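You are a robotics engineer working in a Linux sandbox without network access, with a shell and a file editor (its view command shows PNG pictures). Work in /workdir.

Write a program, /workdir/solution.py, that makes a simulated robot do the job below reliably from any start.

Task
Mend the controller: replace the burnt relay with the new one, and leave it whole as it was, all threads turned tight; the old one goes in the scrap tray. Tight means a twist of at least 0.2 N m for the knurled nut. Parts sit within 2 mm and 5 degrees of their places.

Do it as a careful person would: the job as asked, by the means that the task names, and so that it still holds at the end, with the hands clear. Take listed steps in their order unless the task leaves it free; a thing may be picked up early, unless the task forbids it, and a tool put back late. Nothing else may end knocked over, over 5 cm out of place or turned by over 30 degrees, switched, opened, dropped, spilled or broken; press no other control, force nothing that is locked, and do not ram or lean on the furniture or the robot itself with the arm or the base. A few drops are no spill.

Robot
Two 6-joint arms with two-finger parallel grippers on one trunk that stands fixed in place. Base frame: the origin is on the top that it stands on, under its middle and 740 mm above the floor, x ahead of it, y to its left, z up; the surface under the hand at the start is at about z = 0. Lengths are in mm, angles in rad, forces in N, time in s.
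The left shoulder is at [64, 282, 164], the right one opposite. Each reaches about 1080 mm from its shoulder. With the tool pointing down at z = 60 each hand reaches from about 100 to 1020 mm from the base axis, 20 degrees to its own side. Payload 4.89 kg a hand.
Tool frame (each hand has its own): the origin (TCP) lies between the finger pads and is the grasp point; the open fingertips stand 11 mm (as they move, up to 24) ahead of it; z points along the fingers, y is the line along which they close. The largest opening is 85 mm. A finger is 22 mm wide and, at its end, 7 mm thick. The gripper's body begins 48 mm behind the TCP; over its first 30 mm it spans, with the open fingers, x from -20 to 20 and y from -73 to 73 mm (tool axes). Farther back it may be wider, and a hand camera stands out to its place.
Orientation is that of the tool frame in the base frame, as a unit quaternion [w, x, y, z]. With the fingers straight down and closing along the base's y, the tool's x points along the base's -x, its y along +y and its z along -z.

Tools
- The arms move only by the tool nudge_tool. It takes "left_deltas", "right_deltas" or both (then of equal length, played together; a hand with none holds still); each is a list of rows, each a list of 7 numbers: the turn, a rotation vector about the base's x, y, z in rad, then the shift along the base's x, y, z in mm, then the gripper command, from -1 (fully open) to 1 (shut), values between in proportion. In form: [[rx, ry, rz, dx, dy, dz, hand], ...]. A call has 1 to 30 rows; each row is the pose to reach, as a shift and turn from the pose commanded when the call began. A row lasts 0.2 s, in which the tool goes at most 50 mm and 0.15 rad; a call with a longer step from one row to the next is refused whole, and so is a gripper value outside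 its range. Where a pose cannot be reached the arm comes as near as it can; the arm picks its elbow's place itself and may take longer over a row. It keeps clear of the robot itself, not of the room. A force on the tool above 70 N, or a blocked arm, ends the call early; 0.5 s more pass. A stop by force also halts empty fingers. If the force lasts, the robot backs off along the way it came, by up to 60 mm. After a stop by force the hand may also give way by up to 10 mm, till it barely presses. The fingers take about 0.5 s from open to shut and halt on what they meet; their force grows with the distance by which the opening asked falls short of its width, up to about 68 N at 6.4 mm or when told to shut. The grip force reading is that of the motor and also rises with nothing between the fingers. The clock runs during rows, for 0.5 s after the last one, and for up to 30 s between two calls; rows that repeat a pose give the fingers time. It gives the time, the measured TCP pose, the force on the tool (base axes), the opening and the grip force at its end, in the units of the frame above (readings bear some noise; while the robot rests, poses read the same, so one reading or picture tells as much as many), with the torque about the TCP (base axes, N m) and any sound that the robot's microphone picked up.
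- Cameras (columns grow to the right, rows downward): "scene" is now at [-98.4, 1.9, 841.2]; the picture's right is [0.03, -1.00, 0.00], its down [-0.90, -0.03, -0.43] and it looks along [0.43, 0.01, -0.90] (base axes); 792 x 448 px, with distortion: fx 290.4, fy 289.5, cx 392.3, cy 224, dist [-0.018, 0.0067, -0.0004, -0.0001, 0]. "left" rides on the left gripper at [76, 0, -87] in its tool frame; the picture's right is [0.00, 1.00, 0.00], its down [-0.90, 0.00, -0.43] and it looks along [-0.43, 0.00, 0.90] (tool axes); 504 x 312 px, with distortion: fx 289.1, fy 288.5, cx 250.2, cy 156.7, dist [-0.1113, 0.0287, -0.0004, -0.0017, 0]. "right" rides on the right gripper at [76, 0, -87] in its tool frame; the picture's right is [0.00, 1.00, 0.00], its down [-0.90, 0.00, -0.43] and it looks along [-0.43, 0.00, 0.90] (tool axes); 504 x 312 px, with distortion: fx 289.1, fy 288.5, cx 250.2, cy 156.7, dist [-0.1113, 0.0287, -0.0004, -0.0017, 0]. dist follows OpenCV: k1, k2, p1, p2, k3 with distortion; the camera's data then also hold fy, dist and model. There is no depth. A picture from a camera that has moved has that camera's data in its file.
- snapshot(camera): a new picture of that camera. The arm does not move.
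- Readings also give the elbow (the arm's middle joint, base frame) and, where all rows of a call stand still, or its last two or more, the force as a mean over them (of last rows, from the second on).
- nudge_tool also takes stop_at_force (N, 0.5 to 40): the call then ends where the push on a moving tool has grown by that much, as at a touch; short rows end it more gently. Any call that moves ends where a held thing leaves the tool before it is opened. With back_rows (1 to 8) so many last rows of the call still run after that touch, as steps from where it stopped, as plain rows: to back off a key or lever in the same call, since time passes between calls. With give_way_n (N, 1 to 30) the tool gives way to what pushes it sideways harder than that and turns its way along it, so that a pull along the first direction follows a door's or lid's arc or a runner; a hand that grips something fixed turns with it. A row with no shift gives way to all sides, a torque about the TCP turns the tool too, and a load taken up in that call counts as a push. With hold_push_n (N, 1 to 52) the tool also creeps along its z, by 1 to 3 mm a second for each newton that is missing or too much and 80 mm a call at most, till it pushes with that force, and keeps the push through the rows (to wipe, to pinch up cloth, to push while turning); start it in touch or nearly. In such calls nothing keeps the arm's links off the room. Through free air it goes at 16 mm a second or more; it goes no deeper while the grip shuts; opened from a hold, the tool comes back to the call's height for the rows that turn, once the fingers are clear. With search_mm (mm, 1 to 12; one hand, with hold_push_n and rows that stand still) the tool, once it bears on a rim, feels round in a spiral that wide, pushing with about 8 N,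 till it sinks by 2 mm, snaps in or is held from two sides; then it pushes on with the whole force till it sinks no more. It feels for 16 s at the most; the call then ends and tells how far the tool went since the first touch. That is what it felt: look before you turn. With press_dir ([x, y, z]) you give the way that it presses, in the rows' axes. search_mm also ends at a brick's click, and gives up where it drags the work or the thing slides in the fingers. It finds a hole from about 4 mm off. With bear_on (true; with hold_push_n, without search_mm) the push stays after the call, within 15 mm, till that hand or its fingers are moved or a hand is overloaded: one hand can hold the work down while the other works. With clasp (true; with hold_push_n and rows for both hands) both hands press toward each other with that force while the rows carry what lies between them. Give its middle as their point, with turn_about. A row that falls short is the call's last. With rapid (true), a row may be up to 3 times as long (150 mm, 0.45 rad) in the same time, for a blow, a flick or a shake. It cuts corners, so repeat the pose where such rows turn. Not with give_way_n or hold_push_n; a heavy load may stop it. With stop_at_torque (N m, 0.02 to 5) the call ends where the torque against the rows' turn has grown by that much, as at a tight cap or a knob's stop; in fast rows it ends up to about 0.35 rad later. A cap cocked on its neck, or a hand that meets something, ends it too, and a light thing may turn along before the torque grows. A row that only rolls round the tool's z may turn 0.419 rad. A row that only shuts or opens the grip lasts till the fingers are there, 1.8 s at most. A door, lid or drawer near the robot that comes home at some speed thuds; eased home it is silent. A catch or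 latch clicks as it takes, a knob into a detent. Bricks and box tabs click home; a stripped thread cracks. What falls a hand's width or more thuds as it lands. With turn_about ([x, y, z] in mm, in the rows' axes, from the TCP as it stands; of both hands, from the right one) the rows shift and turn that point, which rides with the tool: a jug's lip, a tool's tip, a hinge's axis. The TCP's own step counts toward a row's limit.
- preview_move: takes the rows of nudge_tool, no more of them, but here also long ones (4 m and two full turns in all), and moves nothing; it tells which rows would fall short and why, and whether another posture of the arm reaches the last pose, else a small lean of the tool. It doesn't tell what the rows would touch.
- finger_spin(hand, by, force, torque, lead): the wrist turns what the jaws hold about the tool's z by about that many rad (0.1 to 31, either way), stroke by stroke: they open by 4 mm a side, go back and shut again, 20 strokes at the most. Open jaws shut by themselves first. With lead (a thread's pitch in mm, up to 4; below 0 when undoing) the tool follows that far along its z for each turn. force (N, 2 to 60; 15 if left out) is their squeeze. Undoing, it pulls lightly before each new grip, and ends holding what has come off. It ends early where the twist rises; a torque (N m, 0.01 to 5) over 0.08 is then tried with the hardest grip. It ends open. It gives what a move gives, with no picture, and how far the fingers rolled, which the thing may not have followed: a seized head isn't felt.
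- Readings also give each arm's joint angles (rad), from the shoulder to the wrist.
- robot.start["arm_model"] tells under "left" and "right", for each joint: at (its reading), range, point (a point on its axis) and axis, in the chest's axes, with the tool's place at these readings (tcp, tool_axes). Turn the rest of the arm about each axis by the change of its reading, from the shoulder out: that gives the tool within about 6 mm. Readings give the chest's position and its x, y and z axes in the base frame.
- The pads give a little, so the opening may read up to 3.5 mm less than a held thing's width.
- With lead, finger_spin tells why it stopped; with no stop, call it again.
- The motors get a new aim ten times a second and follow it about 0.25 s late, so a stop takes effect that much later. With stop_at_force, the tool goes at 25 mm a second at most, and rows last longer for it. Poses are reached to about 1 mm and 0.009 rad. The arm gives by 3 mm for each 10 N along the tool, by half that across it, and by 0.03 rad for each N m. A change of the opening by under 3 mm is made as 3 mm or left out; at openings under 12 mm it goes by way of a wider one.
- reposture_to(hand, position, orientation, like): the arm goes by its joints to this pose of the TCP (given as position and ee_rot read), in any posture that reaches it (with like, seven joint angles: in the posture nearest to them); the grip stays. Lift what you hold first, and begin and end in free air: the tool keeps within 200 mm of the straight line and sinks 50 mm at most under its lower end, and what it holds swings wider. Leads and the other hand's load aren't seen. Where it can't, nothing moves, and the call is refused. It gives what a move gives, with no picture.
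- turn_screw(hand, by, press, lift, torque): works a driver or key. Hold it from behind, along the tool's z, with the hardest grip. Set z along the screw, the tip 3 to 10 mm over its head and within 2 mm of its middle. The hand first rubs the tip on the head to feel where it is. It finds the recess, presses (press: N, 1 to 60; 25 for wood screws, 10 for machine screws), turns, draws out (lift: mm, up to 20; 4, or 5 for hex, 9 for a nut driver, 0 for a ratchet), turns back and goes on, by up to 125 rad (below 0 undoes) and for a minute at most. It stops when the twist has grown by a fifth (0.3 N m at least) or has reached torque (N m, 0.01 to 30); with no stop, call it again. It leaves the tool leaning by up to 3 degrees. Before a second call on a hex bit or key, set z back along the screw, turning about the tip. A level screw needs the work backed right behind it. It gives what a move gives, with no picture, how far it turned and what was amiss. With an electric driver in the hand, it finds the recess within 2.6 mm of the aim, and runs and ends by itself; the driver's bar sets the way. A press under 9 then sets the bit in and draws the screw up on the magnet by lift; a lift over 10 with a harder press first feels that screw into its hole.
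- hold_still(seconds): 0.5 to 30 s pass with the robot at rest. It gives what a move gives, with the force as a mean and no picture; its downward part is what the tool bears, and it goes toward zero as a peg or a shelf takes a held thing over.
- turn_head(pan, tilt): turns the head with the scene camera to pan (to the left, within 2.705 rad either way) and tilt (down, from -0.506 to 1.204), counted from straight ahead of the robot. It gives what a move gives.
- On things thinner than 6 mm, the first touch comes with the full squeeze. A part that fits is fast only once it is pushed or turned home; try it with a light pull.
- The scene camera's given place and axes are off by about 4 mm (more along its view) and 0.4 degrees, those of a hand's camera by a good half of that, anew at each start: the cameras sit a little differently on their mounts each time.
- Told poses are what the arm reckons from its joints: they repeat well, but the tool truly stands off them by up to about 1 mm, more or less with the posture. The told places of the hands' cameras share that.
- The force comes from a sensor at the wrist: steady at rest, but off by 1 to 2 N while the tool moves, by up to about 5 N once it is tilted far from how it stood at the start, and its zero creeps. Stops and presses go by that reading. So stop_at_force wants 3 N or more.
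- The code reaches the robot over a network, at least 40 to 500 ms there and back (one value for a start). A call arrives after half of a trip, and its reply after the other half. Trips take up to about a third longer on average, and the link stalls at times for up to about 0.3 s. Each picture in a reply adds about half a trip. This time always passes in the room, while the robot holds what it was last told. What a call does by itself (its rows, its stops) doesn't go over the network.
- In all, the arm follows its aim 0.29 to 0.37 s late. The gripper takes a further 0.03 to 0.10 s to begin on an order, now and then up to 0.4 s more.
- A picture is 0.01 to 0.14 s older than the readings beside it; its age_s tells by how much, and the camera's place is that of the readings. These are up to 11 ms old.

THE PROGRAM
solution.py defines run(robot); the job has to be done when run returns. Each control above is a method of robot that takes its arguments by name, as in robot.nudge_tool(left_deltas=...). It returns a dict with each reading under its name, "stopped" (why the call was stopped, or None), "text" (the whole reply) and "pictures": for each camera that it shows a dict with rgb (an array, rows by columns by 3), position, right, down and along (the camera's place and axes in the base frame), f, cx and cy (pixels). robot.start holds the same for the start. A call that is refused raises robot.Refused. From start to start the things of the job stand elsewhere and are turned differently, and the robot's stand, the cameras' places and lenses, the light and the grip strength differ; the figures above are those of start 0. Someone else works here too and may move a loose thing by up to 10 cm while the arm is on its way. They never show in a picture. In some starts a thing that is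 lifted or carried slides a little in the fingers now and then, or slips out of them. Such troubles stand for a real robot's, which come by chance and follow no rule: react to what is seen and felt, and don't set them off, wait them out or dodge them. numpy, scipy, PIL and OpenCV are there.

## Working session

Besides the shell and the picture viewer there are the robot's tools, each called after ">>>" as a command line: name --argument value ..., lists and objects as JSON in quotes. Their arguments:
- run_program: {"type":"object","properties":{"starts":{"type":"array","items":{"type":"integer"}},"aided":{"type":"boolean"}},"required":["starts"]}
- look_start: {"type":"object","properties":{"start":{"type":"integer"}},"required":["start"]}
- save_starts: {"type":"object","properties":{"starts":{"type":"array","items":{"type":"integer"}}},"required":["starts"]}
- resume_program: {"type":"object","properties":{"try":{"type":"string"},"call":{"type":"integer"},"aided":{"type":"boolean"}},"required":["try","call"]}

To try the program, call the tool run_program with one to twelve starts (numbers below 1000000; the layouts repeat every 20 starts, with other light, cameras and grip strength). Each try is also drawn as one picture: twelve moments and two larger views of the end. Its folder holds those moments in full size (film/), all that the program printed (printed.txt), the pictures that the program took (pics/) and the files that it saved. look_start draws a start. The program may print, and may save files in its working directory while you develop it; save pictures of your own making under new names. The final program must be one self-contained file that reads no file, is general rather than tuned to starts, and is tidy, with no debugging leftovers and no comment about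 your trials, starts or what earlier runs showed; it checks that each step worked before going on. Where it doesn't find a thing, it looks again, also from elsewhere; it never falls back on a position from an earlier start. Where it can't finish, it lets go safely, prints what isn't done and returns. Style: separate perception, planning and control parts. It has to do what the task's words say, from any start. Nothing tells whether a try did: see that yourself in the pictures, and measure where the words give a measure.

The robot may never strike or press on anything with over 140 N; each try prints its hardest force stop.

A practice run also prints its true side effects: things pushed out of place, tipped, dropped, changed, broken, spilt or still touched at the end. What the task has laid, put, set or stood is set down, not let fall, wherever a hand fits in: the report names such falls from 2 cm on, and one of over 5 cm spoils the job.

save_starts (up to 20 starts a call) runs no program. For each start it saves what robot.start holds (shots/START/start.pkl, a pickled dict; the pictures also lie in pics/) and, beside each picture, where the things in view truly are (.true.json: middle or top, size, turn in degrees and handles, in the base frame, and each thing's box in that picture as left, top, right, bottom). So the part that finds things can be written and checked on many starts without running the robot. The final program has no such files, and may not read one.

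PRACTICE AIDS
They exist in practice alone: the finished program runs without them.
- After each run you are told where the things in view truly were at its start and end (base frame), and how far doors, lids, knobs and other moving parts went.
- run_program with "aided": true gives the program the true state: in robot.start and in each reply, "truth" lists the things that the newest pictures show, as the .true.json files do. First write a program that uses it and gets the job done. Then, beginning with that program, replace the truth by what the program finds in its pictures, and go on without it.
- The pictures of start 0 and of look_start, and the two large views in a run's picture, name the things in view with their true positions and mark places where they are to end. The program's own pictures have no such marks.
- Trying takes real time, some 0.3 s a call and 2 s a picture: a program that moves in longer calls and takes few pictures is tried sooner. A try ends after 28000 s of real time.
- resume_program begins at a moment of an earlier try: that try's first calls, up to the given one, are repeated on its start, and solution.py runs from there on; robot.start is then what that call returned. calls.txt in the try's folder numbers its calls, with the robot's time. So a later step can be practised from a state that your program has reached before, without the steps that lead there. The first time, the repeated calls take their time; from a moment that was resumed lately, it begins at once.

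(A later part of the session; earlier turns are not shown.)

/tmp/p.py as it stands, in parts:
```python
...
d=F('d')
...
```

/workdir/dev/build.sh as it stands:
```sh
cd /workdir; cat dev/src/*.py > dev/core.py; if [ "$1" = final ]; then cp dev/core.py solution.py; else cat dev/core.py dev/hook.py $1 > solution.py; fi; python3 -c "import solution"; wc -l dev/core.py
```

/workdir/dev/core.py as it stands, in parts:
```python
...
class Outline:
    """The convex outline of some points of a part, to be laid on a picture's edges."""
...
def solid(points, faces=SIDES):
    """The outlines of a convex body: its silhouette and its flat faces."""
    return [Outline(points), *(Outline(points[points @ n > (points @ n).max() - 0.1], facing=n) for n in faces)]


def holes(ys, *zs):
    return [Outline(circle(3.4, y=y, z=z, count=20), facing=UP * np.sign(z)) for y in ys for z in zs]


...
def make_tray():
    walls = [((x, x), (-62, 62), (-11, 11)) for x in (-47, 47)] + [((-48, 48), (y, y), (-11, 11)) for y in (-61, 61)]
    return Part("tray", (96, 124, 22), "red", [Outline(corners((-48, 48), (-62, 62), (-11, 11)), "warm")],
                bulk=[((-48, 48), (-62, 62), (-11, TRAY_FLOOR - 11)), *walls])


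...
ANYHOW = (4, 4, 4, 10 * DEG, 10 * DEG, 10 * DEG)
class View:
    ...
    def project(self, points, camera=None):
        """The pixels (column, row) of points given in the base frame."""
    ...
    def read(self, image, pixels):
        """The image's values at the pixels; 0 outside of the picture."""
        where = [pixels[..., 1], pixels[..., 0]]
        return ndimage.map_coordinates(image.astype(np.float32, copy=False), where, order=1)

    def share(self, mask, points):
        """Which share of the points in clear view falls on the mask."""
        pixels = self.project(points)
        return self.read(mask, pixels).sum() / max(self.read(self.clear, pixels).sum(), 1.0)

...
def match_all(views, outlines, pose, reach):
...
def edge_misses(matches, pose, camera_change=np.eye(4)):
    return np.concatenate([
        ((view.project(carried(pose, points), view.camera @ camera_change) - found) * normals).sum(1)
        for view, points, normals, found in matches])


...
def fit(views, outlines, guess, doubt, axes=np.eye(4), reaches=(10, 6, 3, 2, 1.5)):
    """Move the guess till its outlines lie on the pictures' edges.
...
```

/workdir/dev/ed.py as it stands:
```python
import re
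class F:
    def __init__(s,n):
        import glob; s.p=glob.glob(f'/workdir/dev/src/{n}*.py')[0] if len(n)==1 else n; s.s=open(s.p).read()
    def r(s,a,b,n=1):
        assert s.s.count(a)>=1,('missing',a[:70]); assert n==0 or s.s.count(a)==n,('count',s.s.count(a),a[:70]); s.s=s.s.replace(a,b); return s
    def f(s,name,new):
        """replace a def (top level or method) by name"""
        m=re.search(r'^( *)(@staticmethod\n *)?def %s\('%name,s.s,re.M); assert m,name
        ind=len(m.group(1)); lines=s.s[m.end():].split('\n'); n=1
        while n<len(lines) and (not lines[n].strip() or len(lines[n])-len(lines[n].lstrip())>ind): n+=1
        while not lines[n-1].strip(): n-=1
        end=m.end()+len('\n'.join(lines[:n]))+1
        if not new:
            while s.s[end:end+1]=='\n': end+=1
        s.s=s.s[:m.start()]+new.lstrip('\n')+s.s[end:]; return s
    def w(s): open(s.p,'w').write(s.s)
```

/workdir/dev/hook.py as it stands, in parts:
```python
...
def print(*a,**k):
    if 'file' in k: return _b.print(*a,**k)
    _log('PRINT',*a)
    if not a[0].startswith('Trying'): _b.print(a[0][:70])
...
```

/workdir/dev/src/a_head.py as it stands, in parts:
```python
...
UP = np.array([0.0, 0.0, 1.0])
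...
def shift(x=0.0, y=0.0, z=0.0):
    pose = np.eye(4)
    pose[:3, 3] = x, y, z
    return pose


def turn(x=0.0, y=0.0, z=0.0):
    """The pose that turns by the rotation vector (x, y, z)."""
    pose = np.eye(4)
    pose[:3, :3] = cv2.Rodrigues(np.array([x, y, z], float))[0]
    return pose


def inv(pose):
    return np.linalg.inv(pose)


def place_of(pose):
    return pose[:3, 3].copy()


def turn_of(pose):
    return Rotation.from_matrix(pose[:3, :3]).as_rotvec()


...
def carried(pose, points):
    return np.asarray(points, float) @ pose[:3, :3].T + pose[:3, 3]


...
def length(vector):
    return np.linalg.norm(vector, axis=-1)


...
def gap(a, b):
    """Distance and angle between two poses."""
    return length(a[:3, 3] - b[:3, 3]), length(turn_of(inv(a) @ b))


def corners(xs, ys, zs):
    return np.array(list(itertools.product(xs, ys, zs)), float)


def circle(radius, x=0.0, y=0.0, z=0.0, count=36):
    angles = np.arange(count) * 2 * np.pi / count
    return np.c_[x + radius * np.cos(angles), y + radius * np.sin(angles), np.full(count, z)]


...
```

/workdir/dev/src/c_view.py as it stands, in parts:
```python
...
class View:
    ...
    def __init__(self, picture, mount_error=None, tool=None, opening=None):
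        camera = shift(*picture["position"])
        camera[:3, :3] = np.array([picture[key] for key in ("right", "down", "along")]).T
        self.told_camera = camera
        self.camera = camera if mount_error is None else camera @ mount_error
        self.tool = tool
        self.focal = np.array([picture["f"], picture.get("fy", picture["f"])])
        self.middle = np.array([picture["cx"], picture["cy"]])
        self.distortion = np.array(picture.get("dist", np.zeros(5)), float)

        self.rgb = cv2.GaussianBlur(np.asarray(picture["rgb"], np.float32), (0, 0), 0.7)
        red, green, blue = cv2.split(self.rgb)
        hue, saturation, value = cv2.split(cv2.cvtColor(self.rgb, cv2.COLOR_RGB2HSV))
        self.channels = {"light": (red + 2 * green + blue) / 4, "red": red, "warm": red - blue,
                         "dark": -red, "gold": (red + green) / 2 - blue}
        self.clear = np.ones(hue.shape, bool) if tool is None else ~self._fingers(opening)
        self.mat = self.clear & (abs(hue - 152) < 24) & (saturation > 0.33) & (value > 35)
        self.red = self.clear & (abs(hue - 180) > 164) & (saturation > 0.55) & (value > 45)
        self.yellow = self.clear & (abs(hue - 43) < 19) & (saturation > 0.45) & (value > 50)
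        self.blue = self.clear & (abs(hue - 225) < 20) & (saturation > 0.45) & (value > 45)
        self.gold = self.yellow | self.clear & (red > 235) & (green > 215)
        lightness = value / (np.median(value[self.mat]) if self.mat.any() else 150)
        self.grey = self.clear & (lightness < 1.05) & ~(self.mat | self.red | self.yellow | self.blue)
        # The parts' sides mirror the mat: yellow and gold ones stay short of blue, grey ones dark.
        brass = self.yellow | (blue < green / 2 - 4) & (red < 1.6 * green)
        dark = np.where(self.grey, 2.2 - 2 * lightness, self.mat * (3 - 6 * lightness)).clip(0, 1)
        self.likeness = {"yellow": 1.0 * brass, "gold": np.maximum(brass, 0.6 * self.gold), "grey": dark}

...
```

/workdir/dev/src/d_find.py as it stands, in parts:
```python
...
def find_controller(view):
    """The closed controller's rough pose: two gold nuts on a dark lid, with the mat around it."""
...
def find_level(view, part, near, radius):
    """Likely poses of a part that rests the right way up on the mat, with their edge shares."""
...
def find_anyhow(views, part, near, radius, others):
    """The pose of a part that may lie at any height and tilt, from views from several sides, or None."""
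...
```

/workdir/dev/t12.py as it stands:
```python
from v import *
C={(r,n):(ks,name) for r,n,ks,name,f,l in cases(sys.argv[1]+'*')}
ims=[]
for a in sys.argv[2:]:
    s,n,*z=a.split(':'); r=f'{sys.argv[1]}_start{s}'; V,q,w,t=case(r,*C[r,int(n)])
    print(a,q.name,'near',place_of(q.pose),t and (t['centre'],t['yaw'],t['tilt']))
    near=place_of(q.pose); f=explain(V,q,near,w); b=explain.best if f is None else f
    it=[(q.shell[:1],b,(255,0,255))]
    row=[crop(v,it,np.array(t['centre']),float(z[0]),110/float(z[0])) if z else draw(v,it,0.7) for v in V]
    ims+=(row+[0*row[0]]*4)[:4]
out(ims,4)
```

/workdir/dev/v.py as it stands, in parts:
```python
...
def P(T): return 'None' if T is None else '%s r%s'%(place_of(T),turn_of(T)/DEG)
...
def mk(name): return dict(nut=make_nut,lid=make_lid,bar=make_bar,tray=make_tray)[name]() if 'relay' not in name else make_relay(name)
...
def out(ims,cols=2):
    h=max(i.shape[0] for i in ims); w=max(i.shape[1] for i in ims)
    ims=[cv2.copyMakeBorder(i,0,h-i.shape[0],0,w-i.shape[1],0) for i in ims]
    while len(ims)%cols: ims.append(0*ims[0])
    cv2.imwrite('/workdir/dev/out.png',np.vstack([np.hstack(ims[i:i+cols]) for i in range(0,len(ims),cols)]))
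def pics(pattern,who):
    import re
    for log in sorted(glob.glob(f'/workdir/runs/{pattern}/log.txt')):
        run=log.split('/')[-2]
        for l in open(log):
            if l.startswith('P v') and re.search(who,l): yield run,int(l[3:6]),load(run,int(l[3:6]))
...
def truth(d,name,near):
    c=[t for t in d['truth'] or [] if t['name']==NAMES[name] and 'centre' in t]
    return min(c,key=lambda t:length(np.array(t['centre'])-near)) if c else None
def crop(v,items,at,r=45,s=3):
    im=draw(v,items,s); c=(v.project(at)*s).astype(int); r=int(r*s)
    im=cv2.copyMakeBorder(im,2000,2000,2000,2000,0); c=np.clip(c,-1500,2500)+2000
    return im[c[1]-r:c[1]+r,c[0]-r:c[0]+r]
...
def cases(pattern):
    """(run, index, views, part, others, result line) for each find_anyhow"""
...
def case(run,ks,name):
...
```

```bash
cd /workdir && dev/S 025; grep -n -A12 "def reaches" dev/src_024/*.py | cut -c1-170; grep -h "out of reach" runs/025_start*/log.txt | grep "^C" | sed -E 's/ +/ /g' | cut -c1-260 | head -14
```

```text
start1: nut slipped @travel<set_aside<take_off_nut 288,166,124; lid slipped @feel<lift<take_off 271,59,120; bar slipped @travel<set_aside<take_off 182,112,123; fingers did not get bar; burnt relay slipped @travel<lay_in_tray<scrap_burnt_relay 299,-175,70; left hand cannot get at new relay; bar slipped @travel<put_back 374,258,176; lid slipped @travel<put_back 270,58,165; nut slipped @travel<start_nut<screw_on 297,-44,117
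start2: nut slipped @travel<set_aside<take_off_nut 325,186,124; nut slipped @travel<set_aside<take_off_nut 450,-20,87; lid slipped @travel<set_aside<take_off 342,-91,172; no hand can get at lid; a pose was out of reach; bar slipped @travel<set_aside<take_off 299,36,124; nut slipped @travel<start_nut<screw_on 320,132,118; nut slipped @travel<start_nut<screw_on 374,-72,118; nut does not come to lie level x5; nut slipped @feel<lower_onto<set_down 330,-201,34; nut slipped @travel<set_aside<recover 330,-200,52
start3: lid slipped @feel<lift<take_off 319,111,139; burnt relay slipped @travel<lay_in_tray<scrap_burnt_relay 356,-12,134; no hand can get at burnt relay x3; fingers did not get burnt relay; a pose was out of reach x4
start4: new relay slipped @travel<set_aside<fetch_standing 456,244,86; no hand can get at new relay; new relay slipped @travel<insert<plug_in_new_relay 456,426,144; new relay slipped @travel<insert<plug_in_new_relay 399,284,144
start6: nut slipped @travel<set_aside<take_off_nut 349,39,124; fingers met something on way to nut x5; lid slipped @travel<set_aside<take_off 290,145,233; burnt relay does not show in tray; lid slipped @travel<put_back 470,400,197; nut slipped @travel<start_nut<screw_on 296,182,132
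start7: lid slipped @travel<set_aside<take_off 358,303,173; bar slipped @feel<lift<take_off 320,109,92; new relay slipped @travel<insert<plug_in_new_relay 338,212,143; fingers did not get new relay x2; no hand can get at new relay x4; fingers met something on way to new relay
dev/src_024/f_control.py:82:    def reaches(self, poses):
dev/src_024/f_control.py-83-        """Whether the robot finds that it can go through these poses; nothing moves."""
dev/src_024/f_control.py-84-        route = [self.aim]
dev/src_024/f_control.py-85-        for pose in poses:
dev/src_024/f_control.py-86-            route += self.arm.between(route[-1], pose, 250, 1.2)
dev/src_024/f_control.py-87-        try:
dev/src_024/f_control.py-88-            reply = self.link.robot.preview_move(**{f"{self.side}_deltas": self._rows(route[1:][-30:])})
dev/src_024/f_control.py-89-        except self.link.robot.Refused:
dev/src_024/f_control.py-90-            return False
dev/src_024/f_control.py-91-        return "fall short" not in reply["text"]
dev/src_024/f_control.py-92-
dev/src_024/f_control.py-93-    def play(self, poses, **options):
dev/src_024/f_control.py-94-        """Go through closely spaced poses. Gives the reason if the robot stops early."""
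C 477.8 travel<rest<make_room_for l [ 154.2 -144.9 252.9] e [0. 0. 0.] F [-0.3 -1.2 -0.7] w 85.0 left hand out of reach, approached as far as the arm can: row 2 (row 2: the arm would meet the other arm; short by 17.0 mm and 0.0
C 595.8 travel<rest<make_room_for l [ 168.8 -156.3 301.8] e [0. 0. 0.] F [ 0. -0.1 -0.7] w 84.8 left hand out of reach, approached as far as the arm can: row 3 (row 3: the arm would meet the other arm; short by 7.0 mm and 0.0 
C 597.8 travel<rest<make_room_for l [ 168.8 -156.3 301.8] e [0. 0. 0.] F [-0.6 -0.2 -0.7] w 84.8 left hand out of reach, approached as far as the arm can: row 1 (row 1: the arm would meet the other arm; short by 24.0 mm and 0.0
C 599.9 travel<rest<make_room_for l [ 168.8 -156.3 301.8] e [0. 0. 0.] F [-0.3 -0.1 -0.6] w 84.8 left hand out of reach, approached as far as the arm can: row 1 (row 1: the arm would meet the other arm; short by 24.0 mm and 0.0
C 600.8 travel<rest<withdraw l [ 168.8 -156.3 301.8] e [0. 0. 0.] F [-0.3 -0.1 -0.7] w 84.8 left hand out of reach, approached as far as the arm can: row 1 (row 1: the arm would meet the other arm; short by 24.0 mm and 0.0
```

```bash
cd /workdir && grep -h PREVIEW runs/02[345]_start*/log.txt | grep -v "joint 6" | sed -E 's/ +/ /g; s/left hand would fall short://' | sed -E 's/.*\(row [0-9]+: //' | cut -d';' -f1 | sort | uniq -c | sort -rn | head; ls runs/025_start2/film | head -20
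```

```text
    147 the arm would meet the other arm
00_0s.png
01_43s.png
02_113s.png
03_181s.png
04_294s.png
05_575s.png
06_717s.png
07_980s.png
08_1207s.png
09_1490s.png
10_2030s.png
11_2192s.png
```

```bash
cd /workdir/dev && cp -r src src_025 && cat > e14.py <<'EOF'
from ed import F
F('f').f('_rows','''
    def _rows(self, poses):
        """The rows for these poses; their rotation vectors run on past a half turn."""
        grip = float(np.clip(1 - 2 * self.asked_opening / 85, -1, 1))
        rows, last = [], np.zeros(3)
        for pose in poses:
            short = turn_of(pose @ inv(self.aim))
            long = short * (1 - 2 * np.pi / max(length(short), 1e-9))
            last = short if length(short - last) <= length(long - last) else long
            rows.append([*map(float, last), *map(float, place_of(pose) - place_of(self.aim)), grip])
        return rows
''').r('''        rows = [[0.0, 0.0, float(a), *row[3:]] for (a, _), row in zip(steps, self._rows(poses))]
        self.aim = poses[-1]
''','''        rows, self.aim = self._rows(poses), poses[-1]
''').w()
F('e').r('''        for level in np.arange(max(start[2, 3], goal[2, 3]), 400, 15):
            way = [shift(z=level - pose[2, 3]) @ pose for pose in (start, *across, goal)]
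''','''        for level in np.arange(max(start[2, 3], min(goal[2, 3], 200)), 400, 15):
            way = [shift(z=max(level - pose[2, 3], 0)) @ pose for pose in (start, *across, goal)]
''').w()
EOF
python3 e14.py && bash build.sh && cat > t13.py <<'EOF'
from v import *
ims=[]
for run,k,v in pics('025*','look_over<scrap'):
    P_={n:p for n,p,_,_ in v.d['parts']}; tray,rel=P_['tray'],P_['burnt relay']
    floor=carried(tray,corners(range(-40,41,10),range(-50,51,10),[-7])); body=carried(rel,corners(*[(-8,0,8)]*3))
    red=v.channels['red']; f=np.median(v.read(red,v.project(floor))); b=v.read(red,v.project(body))
    fl=v.read(red,v.project(floor))
    print(run,k,'%.2f %.2f'%(v.share(v.red,floor),v.share(v.red,body)),'floor',f,np.percentile(fl/f,[10,25]),'body',np.percentile(b/f,[10,50,70,90])*10, '%.2f'%v.share(v.red&(red>0.6*f),body))
    ims.append(crop(v,[(mk('burnt relay').shell[:1],rel,(255,0,255))],place_of(rel),60,2))
out(ims,5)
EOF
python3 t13.py
```

```text
1864 dev/core.pyTraceback (most recent call last):
  File "/workdir/dev/t13.py", line 10, in <module>
    out(ims,5)
    ~~~^^^^^^^
  File "/workdir/dev/v.py", line 27, in out
    h=max(i.shape[0] for i in ims); w=max(i.shape[1] for i in ims)
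ValueError: max() iterable argument is empty
```

View /workdir/dev/out.png

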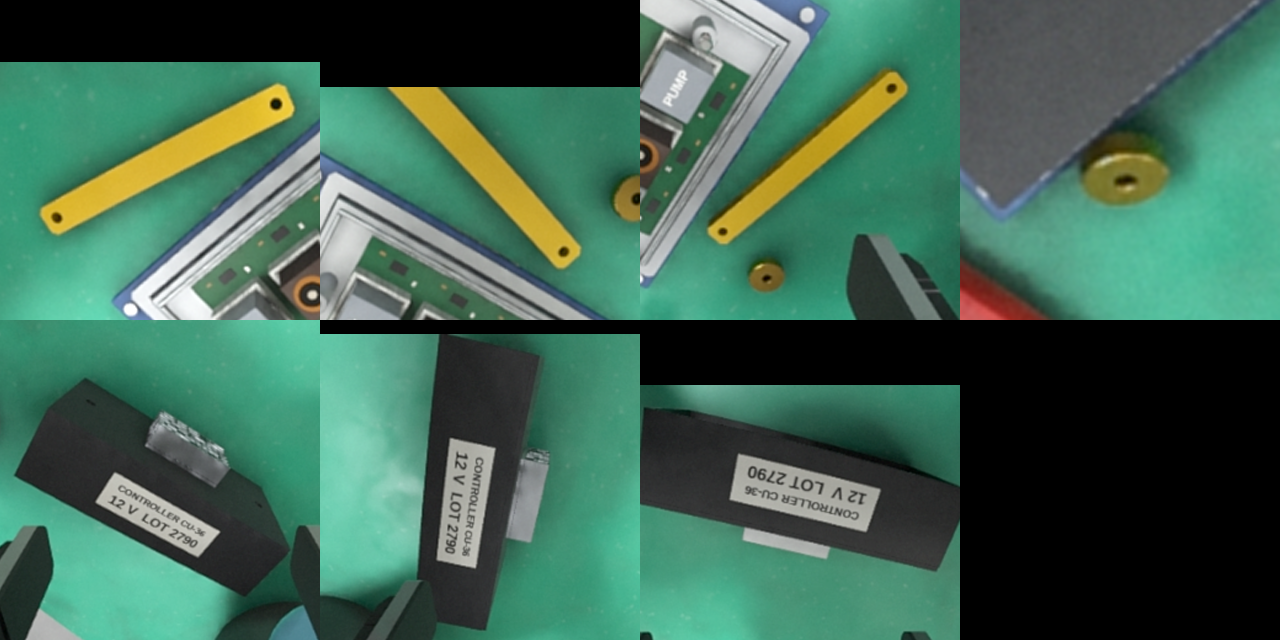

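```bash
cd /workdir/dev && grep -h "^P v" ../runs/02[45]*/log.txt | grep -i -E "scrap|tray|inspect" | cut -d' ' -f3- | sort | uniq -c; sed -i "s/pics('025\*','look_over<scrap')/pics('025*','look_over<scrap|picture<look_over<scrap')/" t13.py
```

```text
      5 left look<check_grip<lay_in_tray
      9 left look<check_grip<scrap_burnt_relay
      3 left look<inspect
      9 scene overview<inspect
```

```bash
cd /workdir/dev && grep -h "^P v" ../runs/025*/log.txt | cut -d' ' -f3- | sort | uniq -c; ./L 025_start6 "does not show" 6 3
```

```text
      4 left look<check_grip<insert
      5 left look<check_grip<lay_in_tray
     73 left look<check_grip<set_aside
      7 left look<check_grip<start_nut
      8 left look<check_grip<thread_on_studs
      3 left look<inspect
     15 left look<look<grip_in_place
     12 left look<look<leave_seated
    323 left look<look<look_from
     19 left look<look<measure_base
     51 left look<look<pick
     13 left look<look<reach_for_nut
      7 left look<look<screw_on
    110 left look<note_load<close_on
     13 left look<note_load<unscrew
     30 left look<survey
      1 right look<check_grip<set_aside
      1 right look<look<look_from
      1 right look<note_load<close_on
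     10 scene overview<places<search
      6 scene overview<survey
C 687.5 travel<look_from<look_over l [338.5 -68.1 170.5] e [-0.8 1.1 0.5] F [0.6 -0.9 0.] w 84.8 
P v065 left look<look<look_from
C 689.2 travel<look_from<look_over l [338.6 -68.1 170.6] e [-0.7 1.1 0.6] F [0.7 -1.1 0.1] w 84.8 
P v066 left look<look<look_from
 find tray [339.8 -85.8 11.] r[0. 0. 12.2]
TROUBLE the burnt relay does not show in the tray
C 690.5 relax<back_off l [338.7 -67.2 170.5] e [0.1 0.9 -0.1] F [0.5 -1.1 -0.5] w 84.8 
PRINT Trying again: the burnt relay does not show in the tray.
C 693.2 travel<look_from<look_around l [348.7 -72.6 189.9] e [-0.2 0.1 -0.1] F [0.3 0.1 -0.8] w 84.8 
```

```bash
cd /workdir/dev && cat > t13.py <<'EOF'
from v import *
ims=[]
for run,k,v in pics('025*','look_from'):
    P_={n:p for n,p,_,_ in v.d['parts']}; tray,rel=P_['tray'],P_['burnt relay']
    if rel is None or tray is None or gap(tray,rel)[0]>30 or length(v.tool[:2,3]-tray[:2,3])>70: continue
    floor=carried(tray,corners(range(-40,41,10),range(-50,51,10),[-7])); body=carried(rel,corners(*[(-8,0,8)]*3))
    red=v.channels['red']; f=np.median(v.read(red,v.project(floor))); b=v.read(red,v.project(body))
    fl=v.read(red,v.project(floor))
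    print(run,k,'%.2f %.2f'%(v.share(v.red,floor),v.share(v.red,body)),'floor',int(f),np.percentile(fl/f,[10,25]),'body',np.percentile(b/f,[10,50,70,90])*10, '%.2f'%v.share(v.red&(red>0.6*f),body))
    ims.append(crop(v,[(mk('burnt relay').shell[:1],rel,(255,0,255))],place_of(rel),60,2))
out(ims[:15],5)
EOF
python3 t13.py
```

```text
025_start2 62 0.88 0.00 floor 199 [0.6 0.7] body [ 2.9  7.2  8.5 10.1] 0.00
025_start4 25 0.80 0.00 floor 176 [0.5 0.8] body [2.5 5.2 7.2 8.1] 0.00
025_start4 96 0.78 0.00 floor 208 [0.5 0.8] body [3.4 5.3 7.5 8.2] 0.00
025_start6 65 0.54 0.00 floor 205 [0.5 0.8] body [2.6 4.9 7.7 8.7] 0.00
025_start6 66 0.51 0.00 floor 231 [0.5 0.8] body [2.7 5.1 7.7 8.8] 0.00
025_start6 67 0.38 0.00 floor 209 [0.6 0.9] body [ 3.4  6.4  9.8 11.5] 0.00
025_start6 68 0.87 0.00 floor 229 [0.4 0.8] body [2.5 4.  5.1 7.7] 0.00
025_start6 69 0.88 0.00 floor 217 [0.6 0.8] body [2.4 4.3 6.1 7.3] 0.00
025_start6 71 0.88 0.00 floor 211 [0.6 0.9] body [2.3 4.4 6.6 8.8] 0.00
025_start6 116 0.86 0.00 floor 219 [0.4 0.7] body [2.4 4.  6.2 7.7] 0.00
025_start7 37 0.89 0.00 floor 189 [0.5 0.8] body [2.9 5.2 7.2 7.8] 0.00
```

View /workdir/dev/out.png

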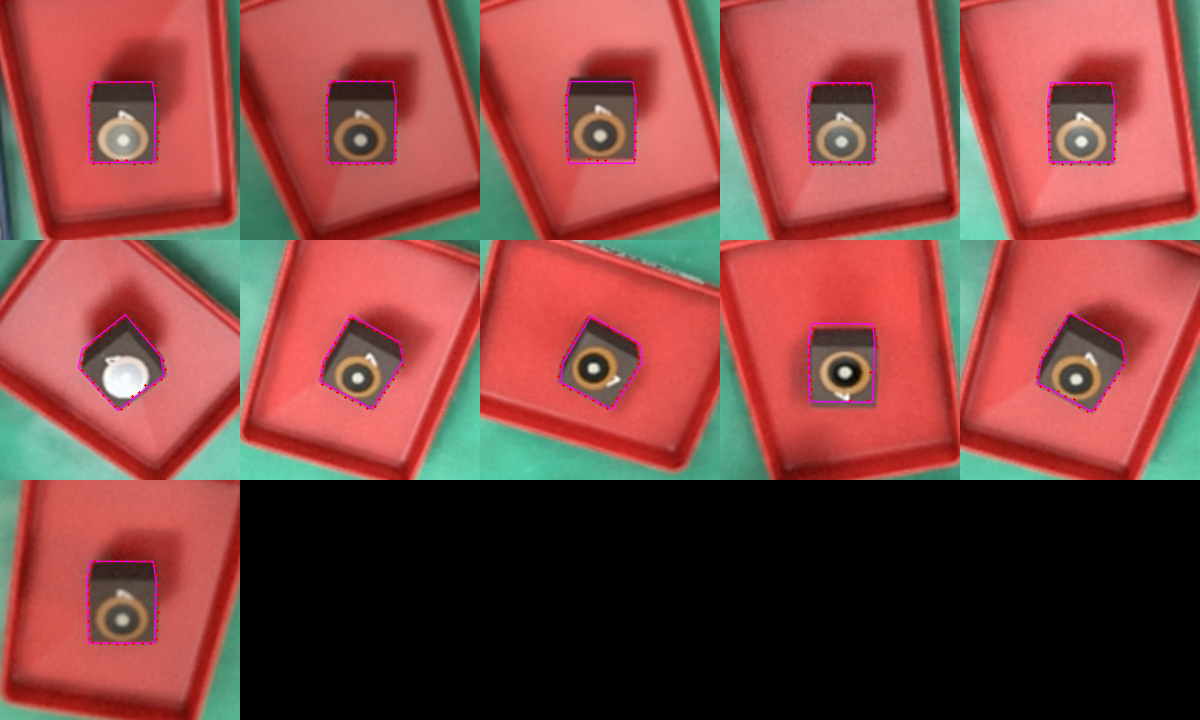

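```bash
cd /workdir/dev && sed -i 's/(abs(hue - 180) > 164) & (saturation > 0.55)/(abs(hue - 180) > 166) \& (saturation > 0.38)/' src/c_view.py && bash build.sh && python3 t13.py | cut -c1-30; cat t11.py; cat t9.py
```

```text
1864 dev/core.py
025_start2 62 0.90 0.00 floor 
025_start4 25 0.89 0.00 floor 
025_start4 96 0.90 0.00 floor 
025_start6 65 0.90 0.00 floor 
025_start6 66 0.90 0.00 floor 
025_start6 67 0.88 0.00 floor 
025_start6 68 0.90 0.01 floor 
025_start6 69 0.91 0.00 floor 
025_start6 71 0.91 0.00 floor 
025_start6 116 0.89 0.00 floor
025_start7 37 0.90 0.00 floor 
from v import *
import time
for run in sys.argv[1:]:
    V=[v for _,k,v in pics(run,'left look<survey')]; later=load(run,12)
    for v in V: v.camera=v.told_camera@later.d['err']
    C=later.d['controller']; parts=[]
    for n,p,_,_ in load(run,10).d['parts']:
        q=mk(n); q.pose=p; parts.append(q)
    for q,oth in ((parts[0],[parts[1]]),(parts[2],[]),(parts[6],[parts[2]])):
        if q.pose is None: continue
        t=time.time(); f=find_anyhow(V,q,place_of(q.pose)+[30,20,0],170,oth)
        print(run,q.name,'%.1fs'%(time.time()-t),None if f is None else (place_of(f)-place_of(q.pose),'%.1f'%(length(swing(f[:3,2],q.pose[:3,2]))/DEG),'%.2f'%fit(V,q.shell,f,ANYHOW,reaches=(1.5,))[1]),'true share %.2f'%fit(V,q.shell,q.pose,ANYHOW,reaches=(2,1.5,))[1])
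from v import *
import collections,time
# relay finder on all pick views
bad=0;n=0;t0=time.time();sh=[]
for run,k,v in pics('02[23]_start*','look<look<pick'):
    for name,pose,fitted,_ in v.d['parts']:
        if name=='new relay' and gap(pose,v.tool)[0]<95 and gap(pose,v.tool@shift(z=80))[0]<15:
            if run=='023_start0' and k>45 or run=='023_start10' and k>50: continue
            f=find_relay(v,make_relay('n'),place_of(pose),130); n+=1
            b=max(f,key=lambda e:e[1]) if f else (None,0); sh.append(b[1])
            if b[1]<0.7 or gap(b[0],pose)[1]>0.3: print(run,k,P(b[0]),'%.2f'%b[1],'was',P(pose))
print(n,np.median(sh),(time.time()-t0)/n)
E_=collections.defaultdict(list)
for log in sorted(glob.glob('/workdir/runs/02[23]*/log.txt')):
    lp=None; fs=sorted(glob.glob(log[:-7]+'v*.pkl'))[:70]; D=[pickle.load(open(f,'rb')) for f in fs]
    for i,(f,d) in enumerate(zip(fs,D)):
        if 'note_load' in d['who']:
            name,pose=min([(n,p) for n,p,_,_ in d['parts'] if p is not None and n!='tray'],key=lambda e:length(carried(e[1],(0,0,mk(e[0]).handle))-carried(d['tool'],(0,0,19))))
            class H: pass
            h=H(); h.pose=d['tool']; h.opening=0; h.look=lambda:load(f,None); p=mk(name); p.pose=pose; Worker.note_load(h,p); lp=h.load_pose
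        elif d['load'] and d['load']==p.name:
            r=find_carried(load(f,None),p,lp); e=place_of(r)-place_of(lp); E_[p.name].append(e)
            if length(e)>1.8 or gap(r,lp)[1]>0.01: print(f[14:],p.name,e,turn_of(r@inv(lp))/DEG)
for k,e in E_.items(): print(k,len(e),np.median(e,0),np.median(np.abs(e),0))
```

```bash
cd /workdir/dev && cat > t14.py <<'EOF'
from v import *
E=[];n=0
for run,k,v in pics('02[2-9]*','scene overview<survey'):
    n+=1; c=find_controller(v); t=make_tray(); f=find_level(v,t,place_of(c),450); T=truth(v.d,'tray',0)
    b=max(f,key=lambda e:e[1]) if f else None
    if T is None: continue
    e=length(place_of(b[0])[:2]-T['centre'][:2]) if b else 999; E.append((e,b[1]))
    if e>9 or b[1]<0.75 or len(f)>1: print(run,e,[('%.2f'%s,place_of(p)) for p,s in f])
print(n,np.median(E,0))
EOF
python3 t14.py
```

```text
31 [4.8 1. ]
```

```bash
cd /workdir/dev && time python3 t12.py 025 1:2:110 2:13:30 3:1:60 4:0:60 7:3:60 6:0:30
```

```text
1:2:110 bar near [182.5 112.2 102.5] ([190.0, 113.0, 9.0], -94.0, 90)
  rough [189.   98.1  10.2] z [10.  -0.6 -0.7] y [ -0.6 -10.   -0.4] 0.48 17
  rough [190.2 127.1  13.7] z [-9.7  0.4 -2.5] y [ 0.5 10.  -0.4] 0.46 21
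  rough [187.7  74.9  12.3] z [-9.9  0.7 -1.4] y [ 0.7 10.  -0.5] 0.35 7
  rough [185.1 102.4  24.1] z [-10.    0.3  -0.7] y [ -0.3 -10.   -0. ] 0.35 28
  best [186.9 101.7  28.4] z [-9.2  0.7 -3.8] y [ -0.7 -10.    0. ] 0.68
  best [187.  101.4  26.2] z [-9.5  0.7 -2.9] y [ -0.8 -10.    0.1] 0.62
  best [186.9 101.2  27.6] z [ 9.4 -0.7  3.3] y [ 0.7 10.  -0. ] 0.64
2:13:30 nut near [374.8 -70.8  99.2] ([285.0, -140.0, 7.0], -69.0, 180)
  rough [548.7 -48.2  59.5] z [7.7 2.8 5.8] y [ 0.4  8.8 -4.8] 0.23 50
  rough [ 546.2 -158.3   52.6] z [-8.7 -4.9 -0.7] y [ 5.  -8.6 -0.8] 0.18 18
  rough [ 288.8 -140.     8.8] z [1.4 1.2 9.8] y [ 7.6 -6.5 -0.3] 0.17 31
  rough [535.8 -49.5  68.2] z [-3.2 -8.5 -4.2] y [-8.7  4.4 -2.3] 0.16 59
  best [ 285.1 -141.     1.6] z [ 0.1  0.4 10. ] y [ 6.5 -7.6  0.2] 0.81
  best [ 285.  -140.8    1.7] z [ 0.2  0.3 10. ] y [ 6.8 -7.3  0. ] 0.80
  best [ 285.  -140.8    1.6] z [ 0.2  0.2 10. ] y [ 7.  -7.1  0. ] 0.81
3:1:60 burnt relay near [355.6 -21.1 114.5] None
  rough [527.3  81.   47.2] z [5.4 6.5 5.3] y [-8.4  4.9  2.5] 0.44 51
  rough [535.9  17.2  49.9] z [-7.   4.4 -5.6] y [ 6.4  0.6 -7.7] 0.44 14
  rough [536.  103.   30.7] z [5.8 3.1 7.6] y [-7.5 -1.7  6.4] 0.44 5
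  rough [525.2  16.1  60.7] z [ 4.8 -6.7  5.7] y [-6.3  2.   7.5] 0.43 41
  best [537.7 105.8  30.6] z [-6.9 -0.9 -7.2] y [-7.2 -0.2  7. ] 0.49
  best [537.8 105.9  30.5] z [-6.9 -0.9 -7.2] y [-7.2 -0.2  6.9] 0.49
  best [537.7 105.9  30.4] z [7.  0.9 7.1] y [-0.7 10.  -0.5] 0.49Traceback (most recent call last):
  File "/workdir/dev/t12.py", line 9, in <module>
    row=[crop(v,it,np.array(t['centre']),float(z[0]),110/float(z[0])) if z else draw(v,it,0.7) for v in V]
                            ~^^^^^^^^^^
TypeError: 'NoneType' object is not subscriptable

real	0m20.156s
user	0m19.559s
sys	0m0.516s
```

View /workdir/dev/out.png

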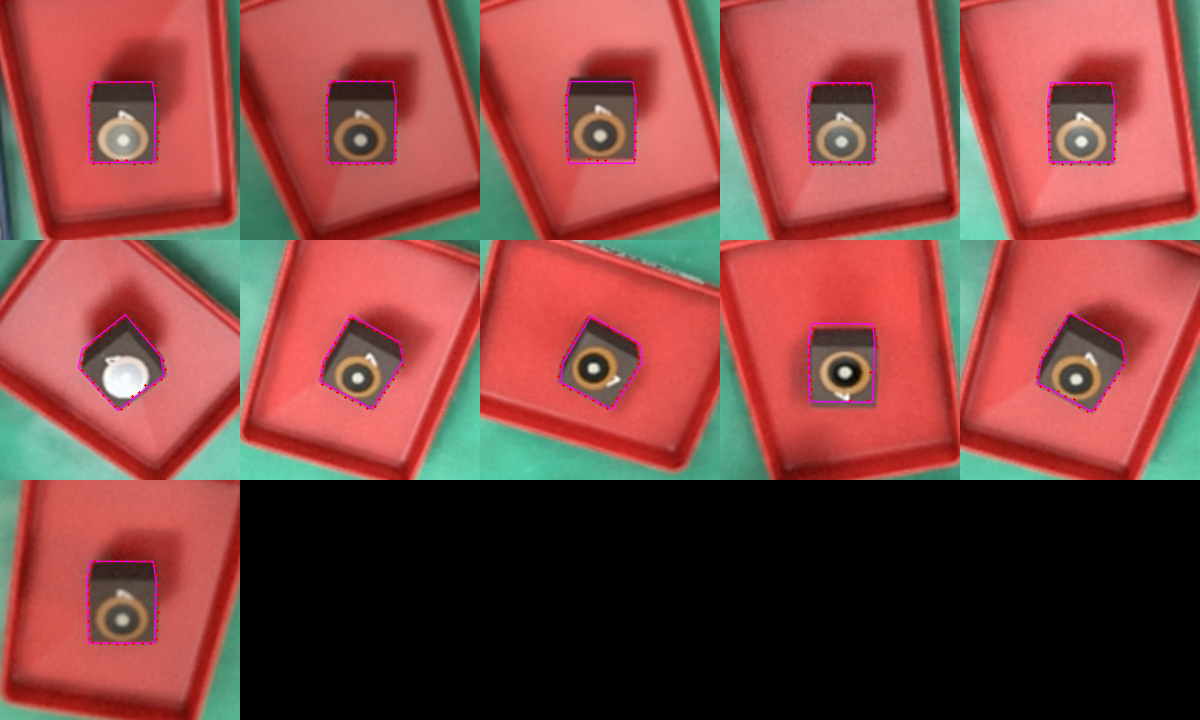

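```bash
cd /workdir/dev && cat > t15.py <<'EOF'
from v import *
C={(r,n):(ks,name) for r,n,ks,name,f,l in cases('025*')}
ims=[]
V,q,w,t=case('025_start2',*C['025_start2',7]); f=find_anyhow(V,q,np.array(t['centre']),170,[]); print(P(f),f[:3,0],t)
s=np.sign(f[2,0])
for v in V:
    y,z=np.meshgrid(np.arange(-60,60,.25),np.arange(-30,30,.25)); im=v.read(v.channels['light'],v.project(carried(f,np.stack([46.3*s+0*y,y,z],-1))))
    m=im>(np.percentile(im[80:160,100:380],80)+np.median(im[80:160,:40]))/2
    rows=np.where(m[30:210,100:380].mean(1)>.6)[0]; cols=np.where(m[80:160].mean(0)>.6)[0]; print((rows[[0,-1]]+30)/4-30,cols[[0,-1]]/4-60)
V,q,w,t=case('025_start2',*C['025_start2',14]); print(t)
pose=shift(*t['centre'])@turn(x=np.pi)
disc=np.r_[circle(13.1,z=7),circle(13.1,z=-1)]
for r in (5,5.5,6,6.5,7,7.5):
  for zz in (-7,):
    sh=solid(disc,(UP,-UP))+[Outline(circle(r,z=zz),facing=-UP)]+holes([0],7,-7)
    p,s=fit(V,sh,pose,ANYHOW,reaches=(3,2,1.5)); m,seen=match_all(V,sh[3:4],p,2); e=edge_misses(m,p); print(r,place_of(p),'%.2f'%s,'%.2f'%np.median(e),len(e),seen)
sh[3]=Outline(circle(6,z=-7),facing=-UP); p,s=fit(V,sh,pose,ANYHOW,reaches=(3,2,1.5))
for v in V: ims+=[crop(v,[],place_of(p),28,5)]
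for v in V: ims+=[crop(v,[(sh,p,(255,0,255))],place_of(p),28,5)]
out(ims,len(V))
EOF
python3 t15.py
```

```text
[ 116.  -150.9   45.5] r[-118.   -17.1 -117.9] [ 0. -0.  1.] {'name': 'finned lid', 'centre': [124.0, -148.0, 46.0], 'size': [176.0, 92.0, 67.0], 'yaw': -73.0, 'tilt': 90, 'foot_top_z': [0.0, 92.0]}
[-13.2  11. ] [-38.5  38.2]
[-12.8  11.2] [-38.2  38.5]
[-12.5  11.5] [-39.   37.5]
NoneTraceback (most recent call last):
  File "/workdir/dev/t15.py", line 11, in <module>
    pose=shift(*t['centre'])@turn(x=np.pi)
                ~^^^^^^^^^^
TypeError: 'NoneType' object is not subscriptable
```

```bash
cd /workdir/dev && sed -i "s/C\['025_start2',14\]); print(t)/C['025_start2',15]); t=dict(centre=(330,-200,7))/" t15.py && python3 t15.py | tail -6
```

```text
5 [ 330.1 -200.     7.1] 0.79 1.50 106 108
5.5 [ 330.  -200.1    6.9] 0.89 -0.35 92 108
6 [ 330.  -200.1    6.9] 0.91 -0.01 92 108
6.5 [ 330.1 -200.1    7. ] 0.90 0.45 92 108
7 [ 330.1 -200.1    7.1] 0.88 0.53 95 108
7.5 [ 330.  -200.1    7. ] 0.87 -0.11 98 108
```

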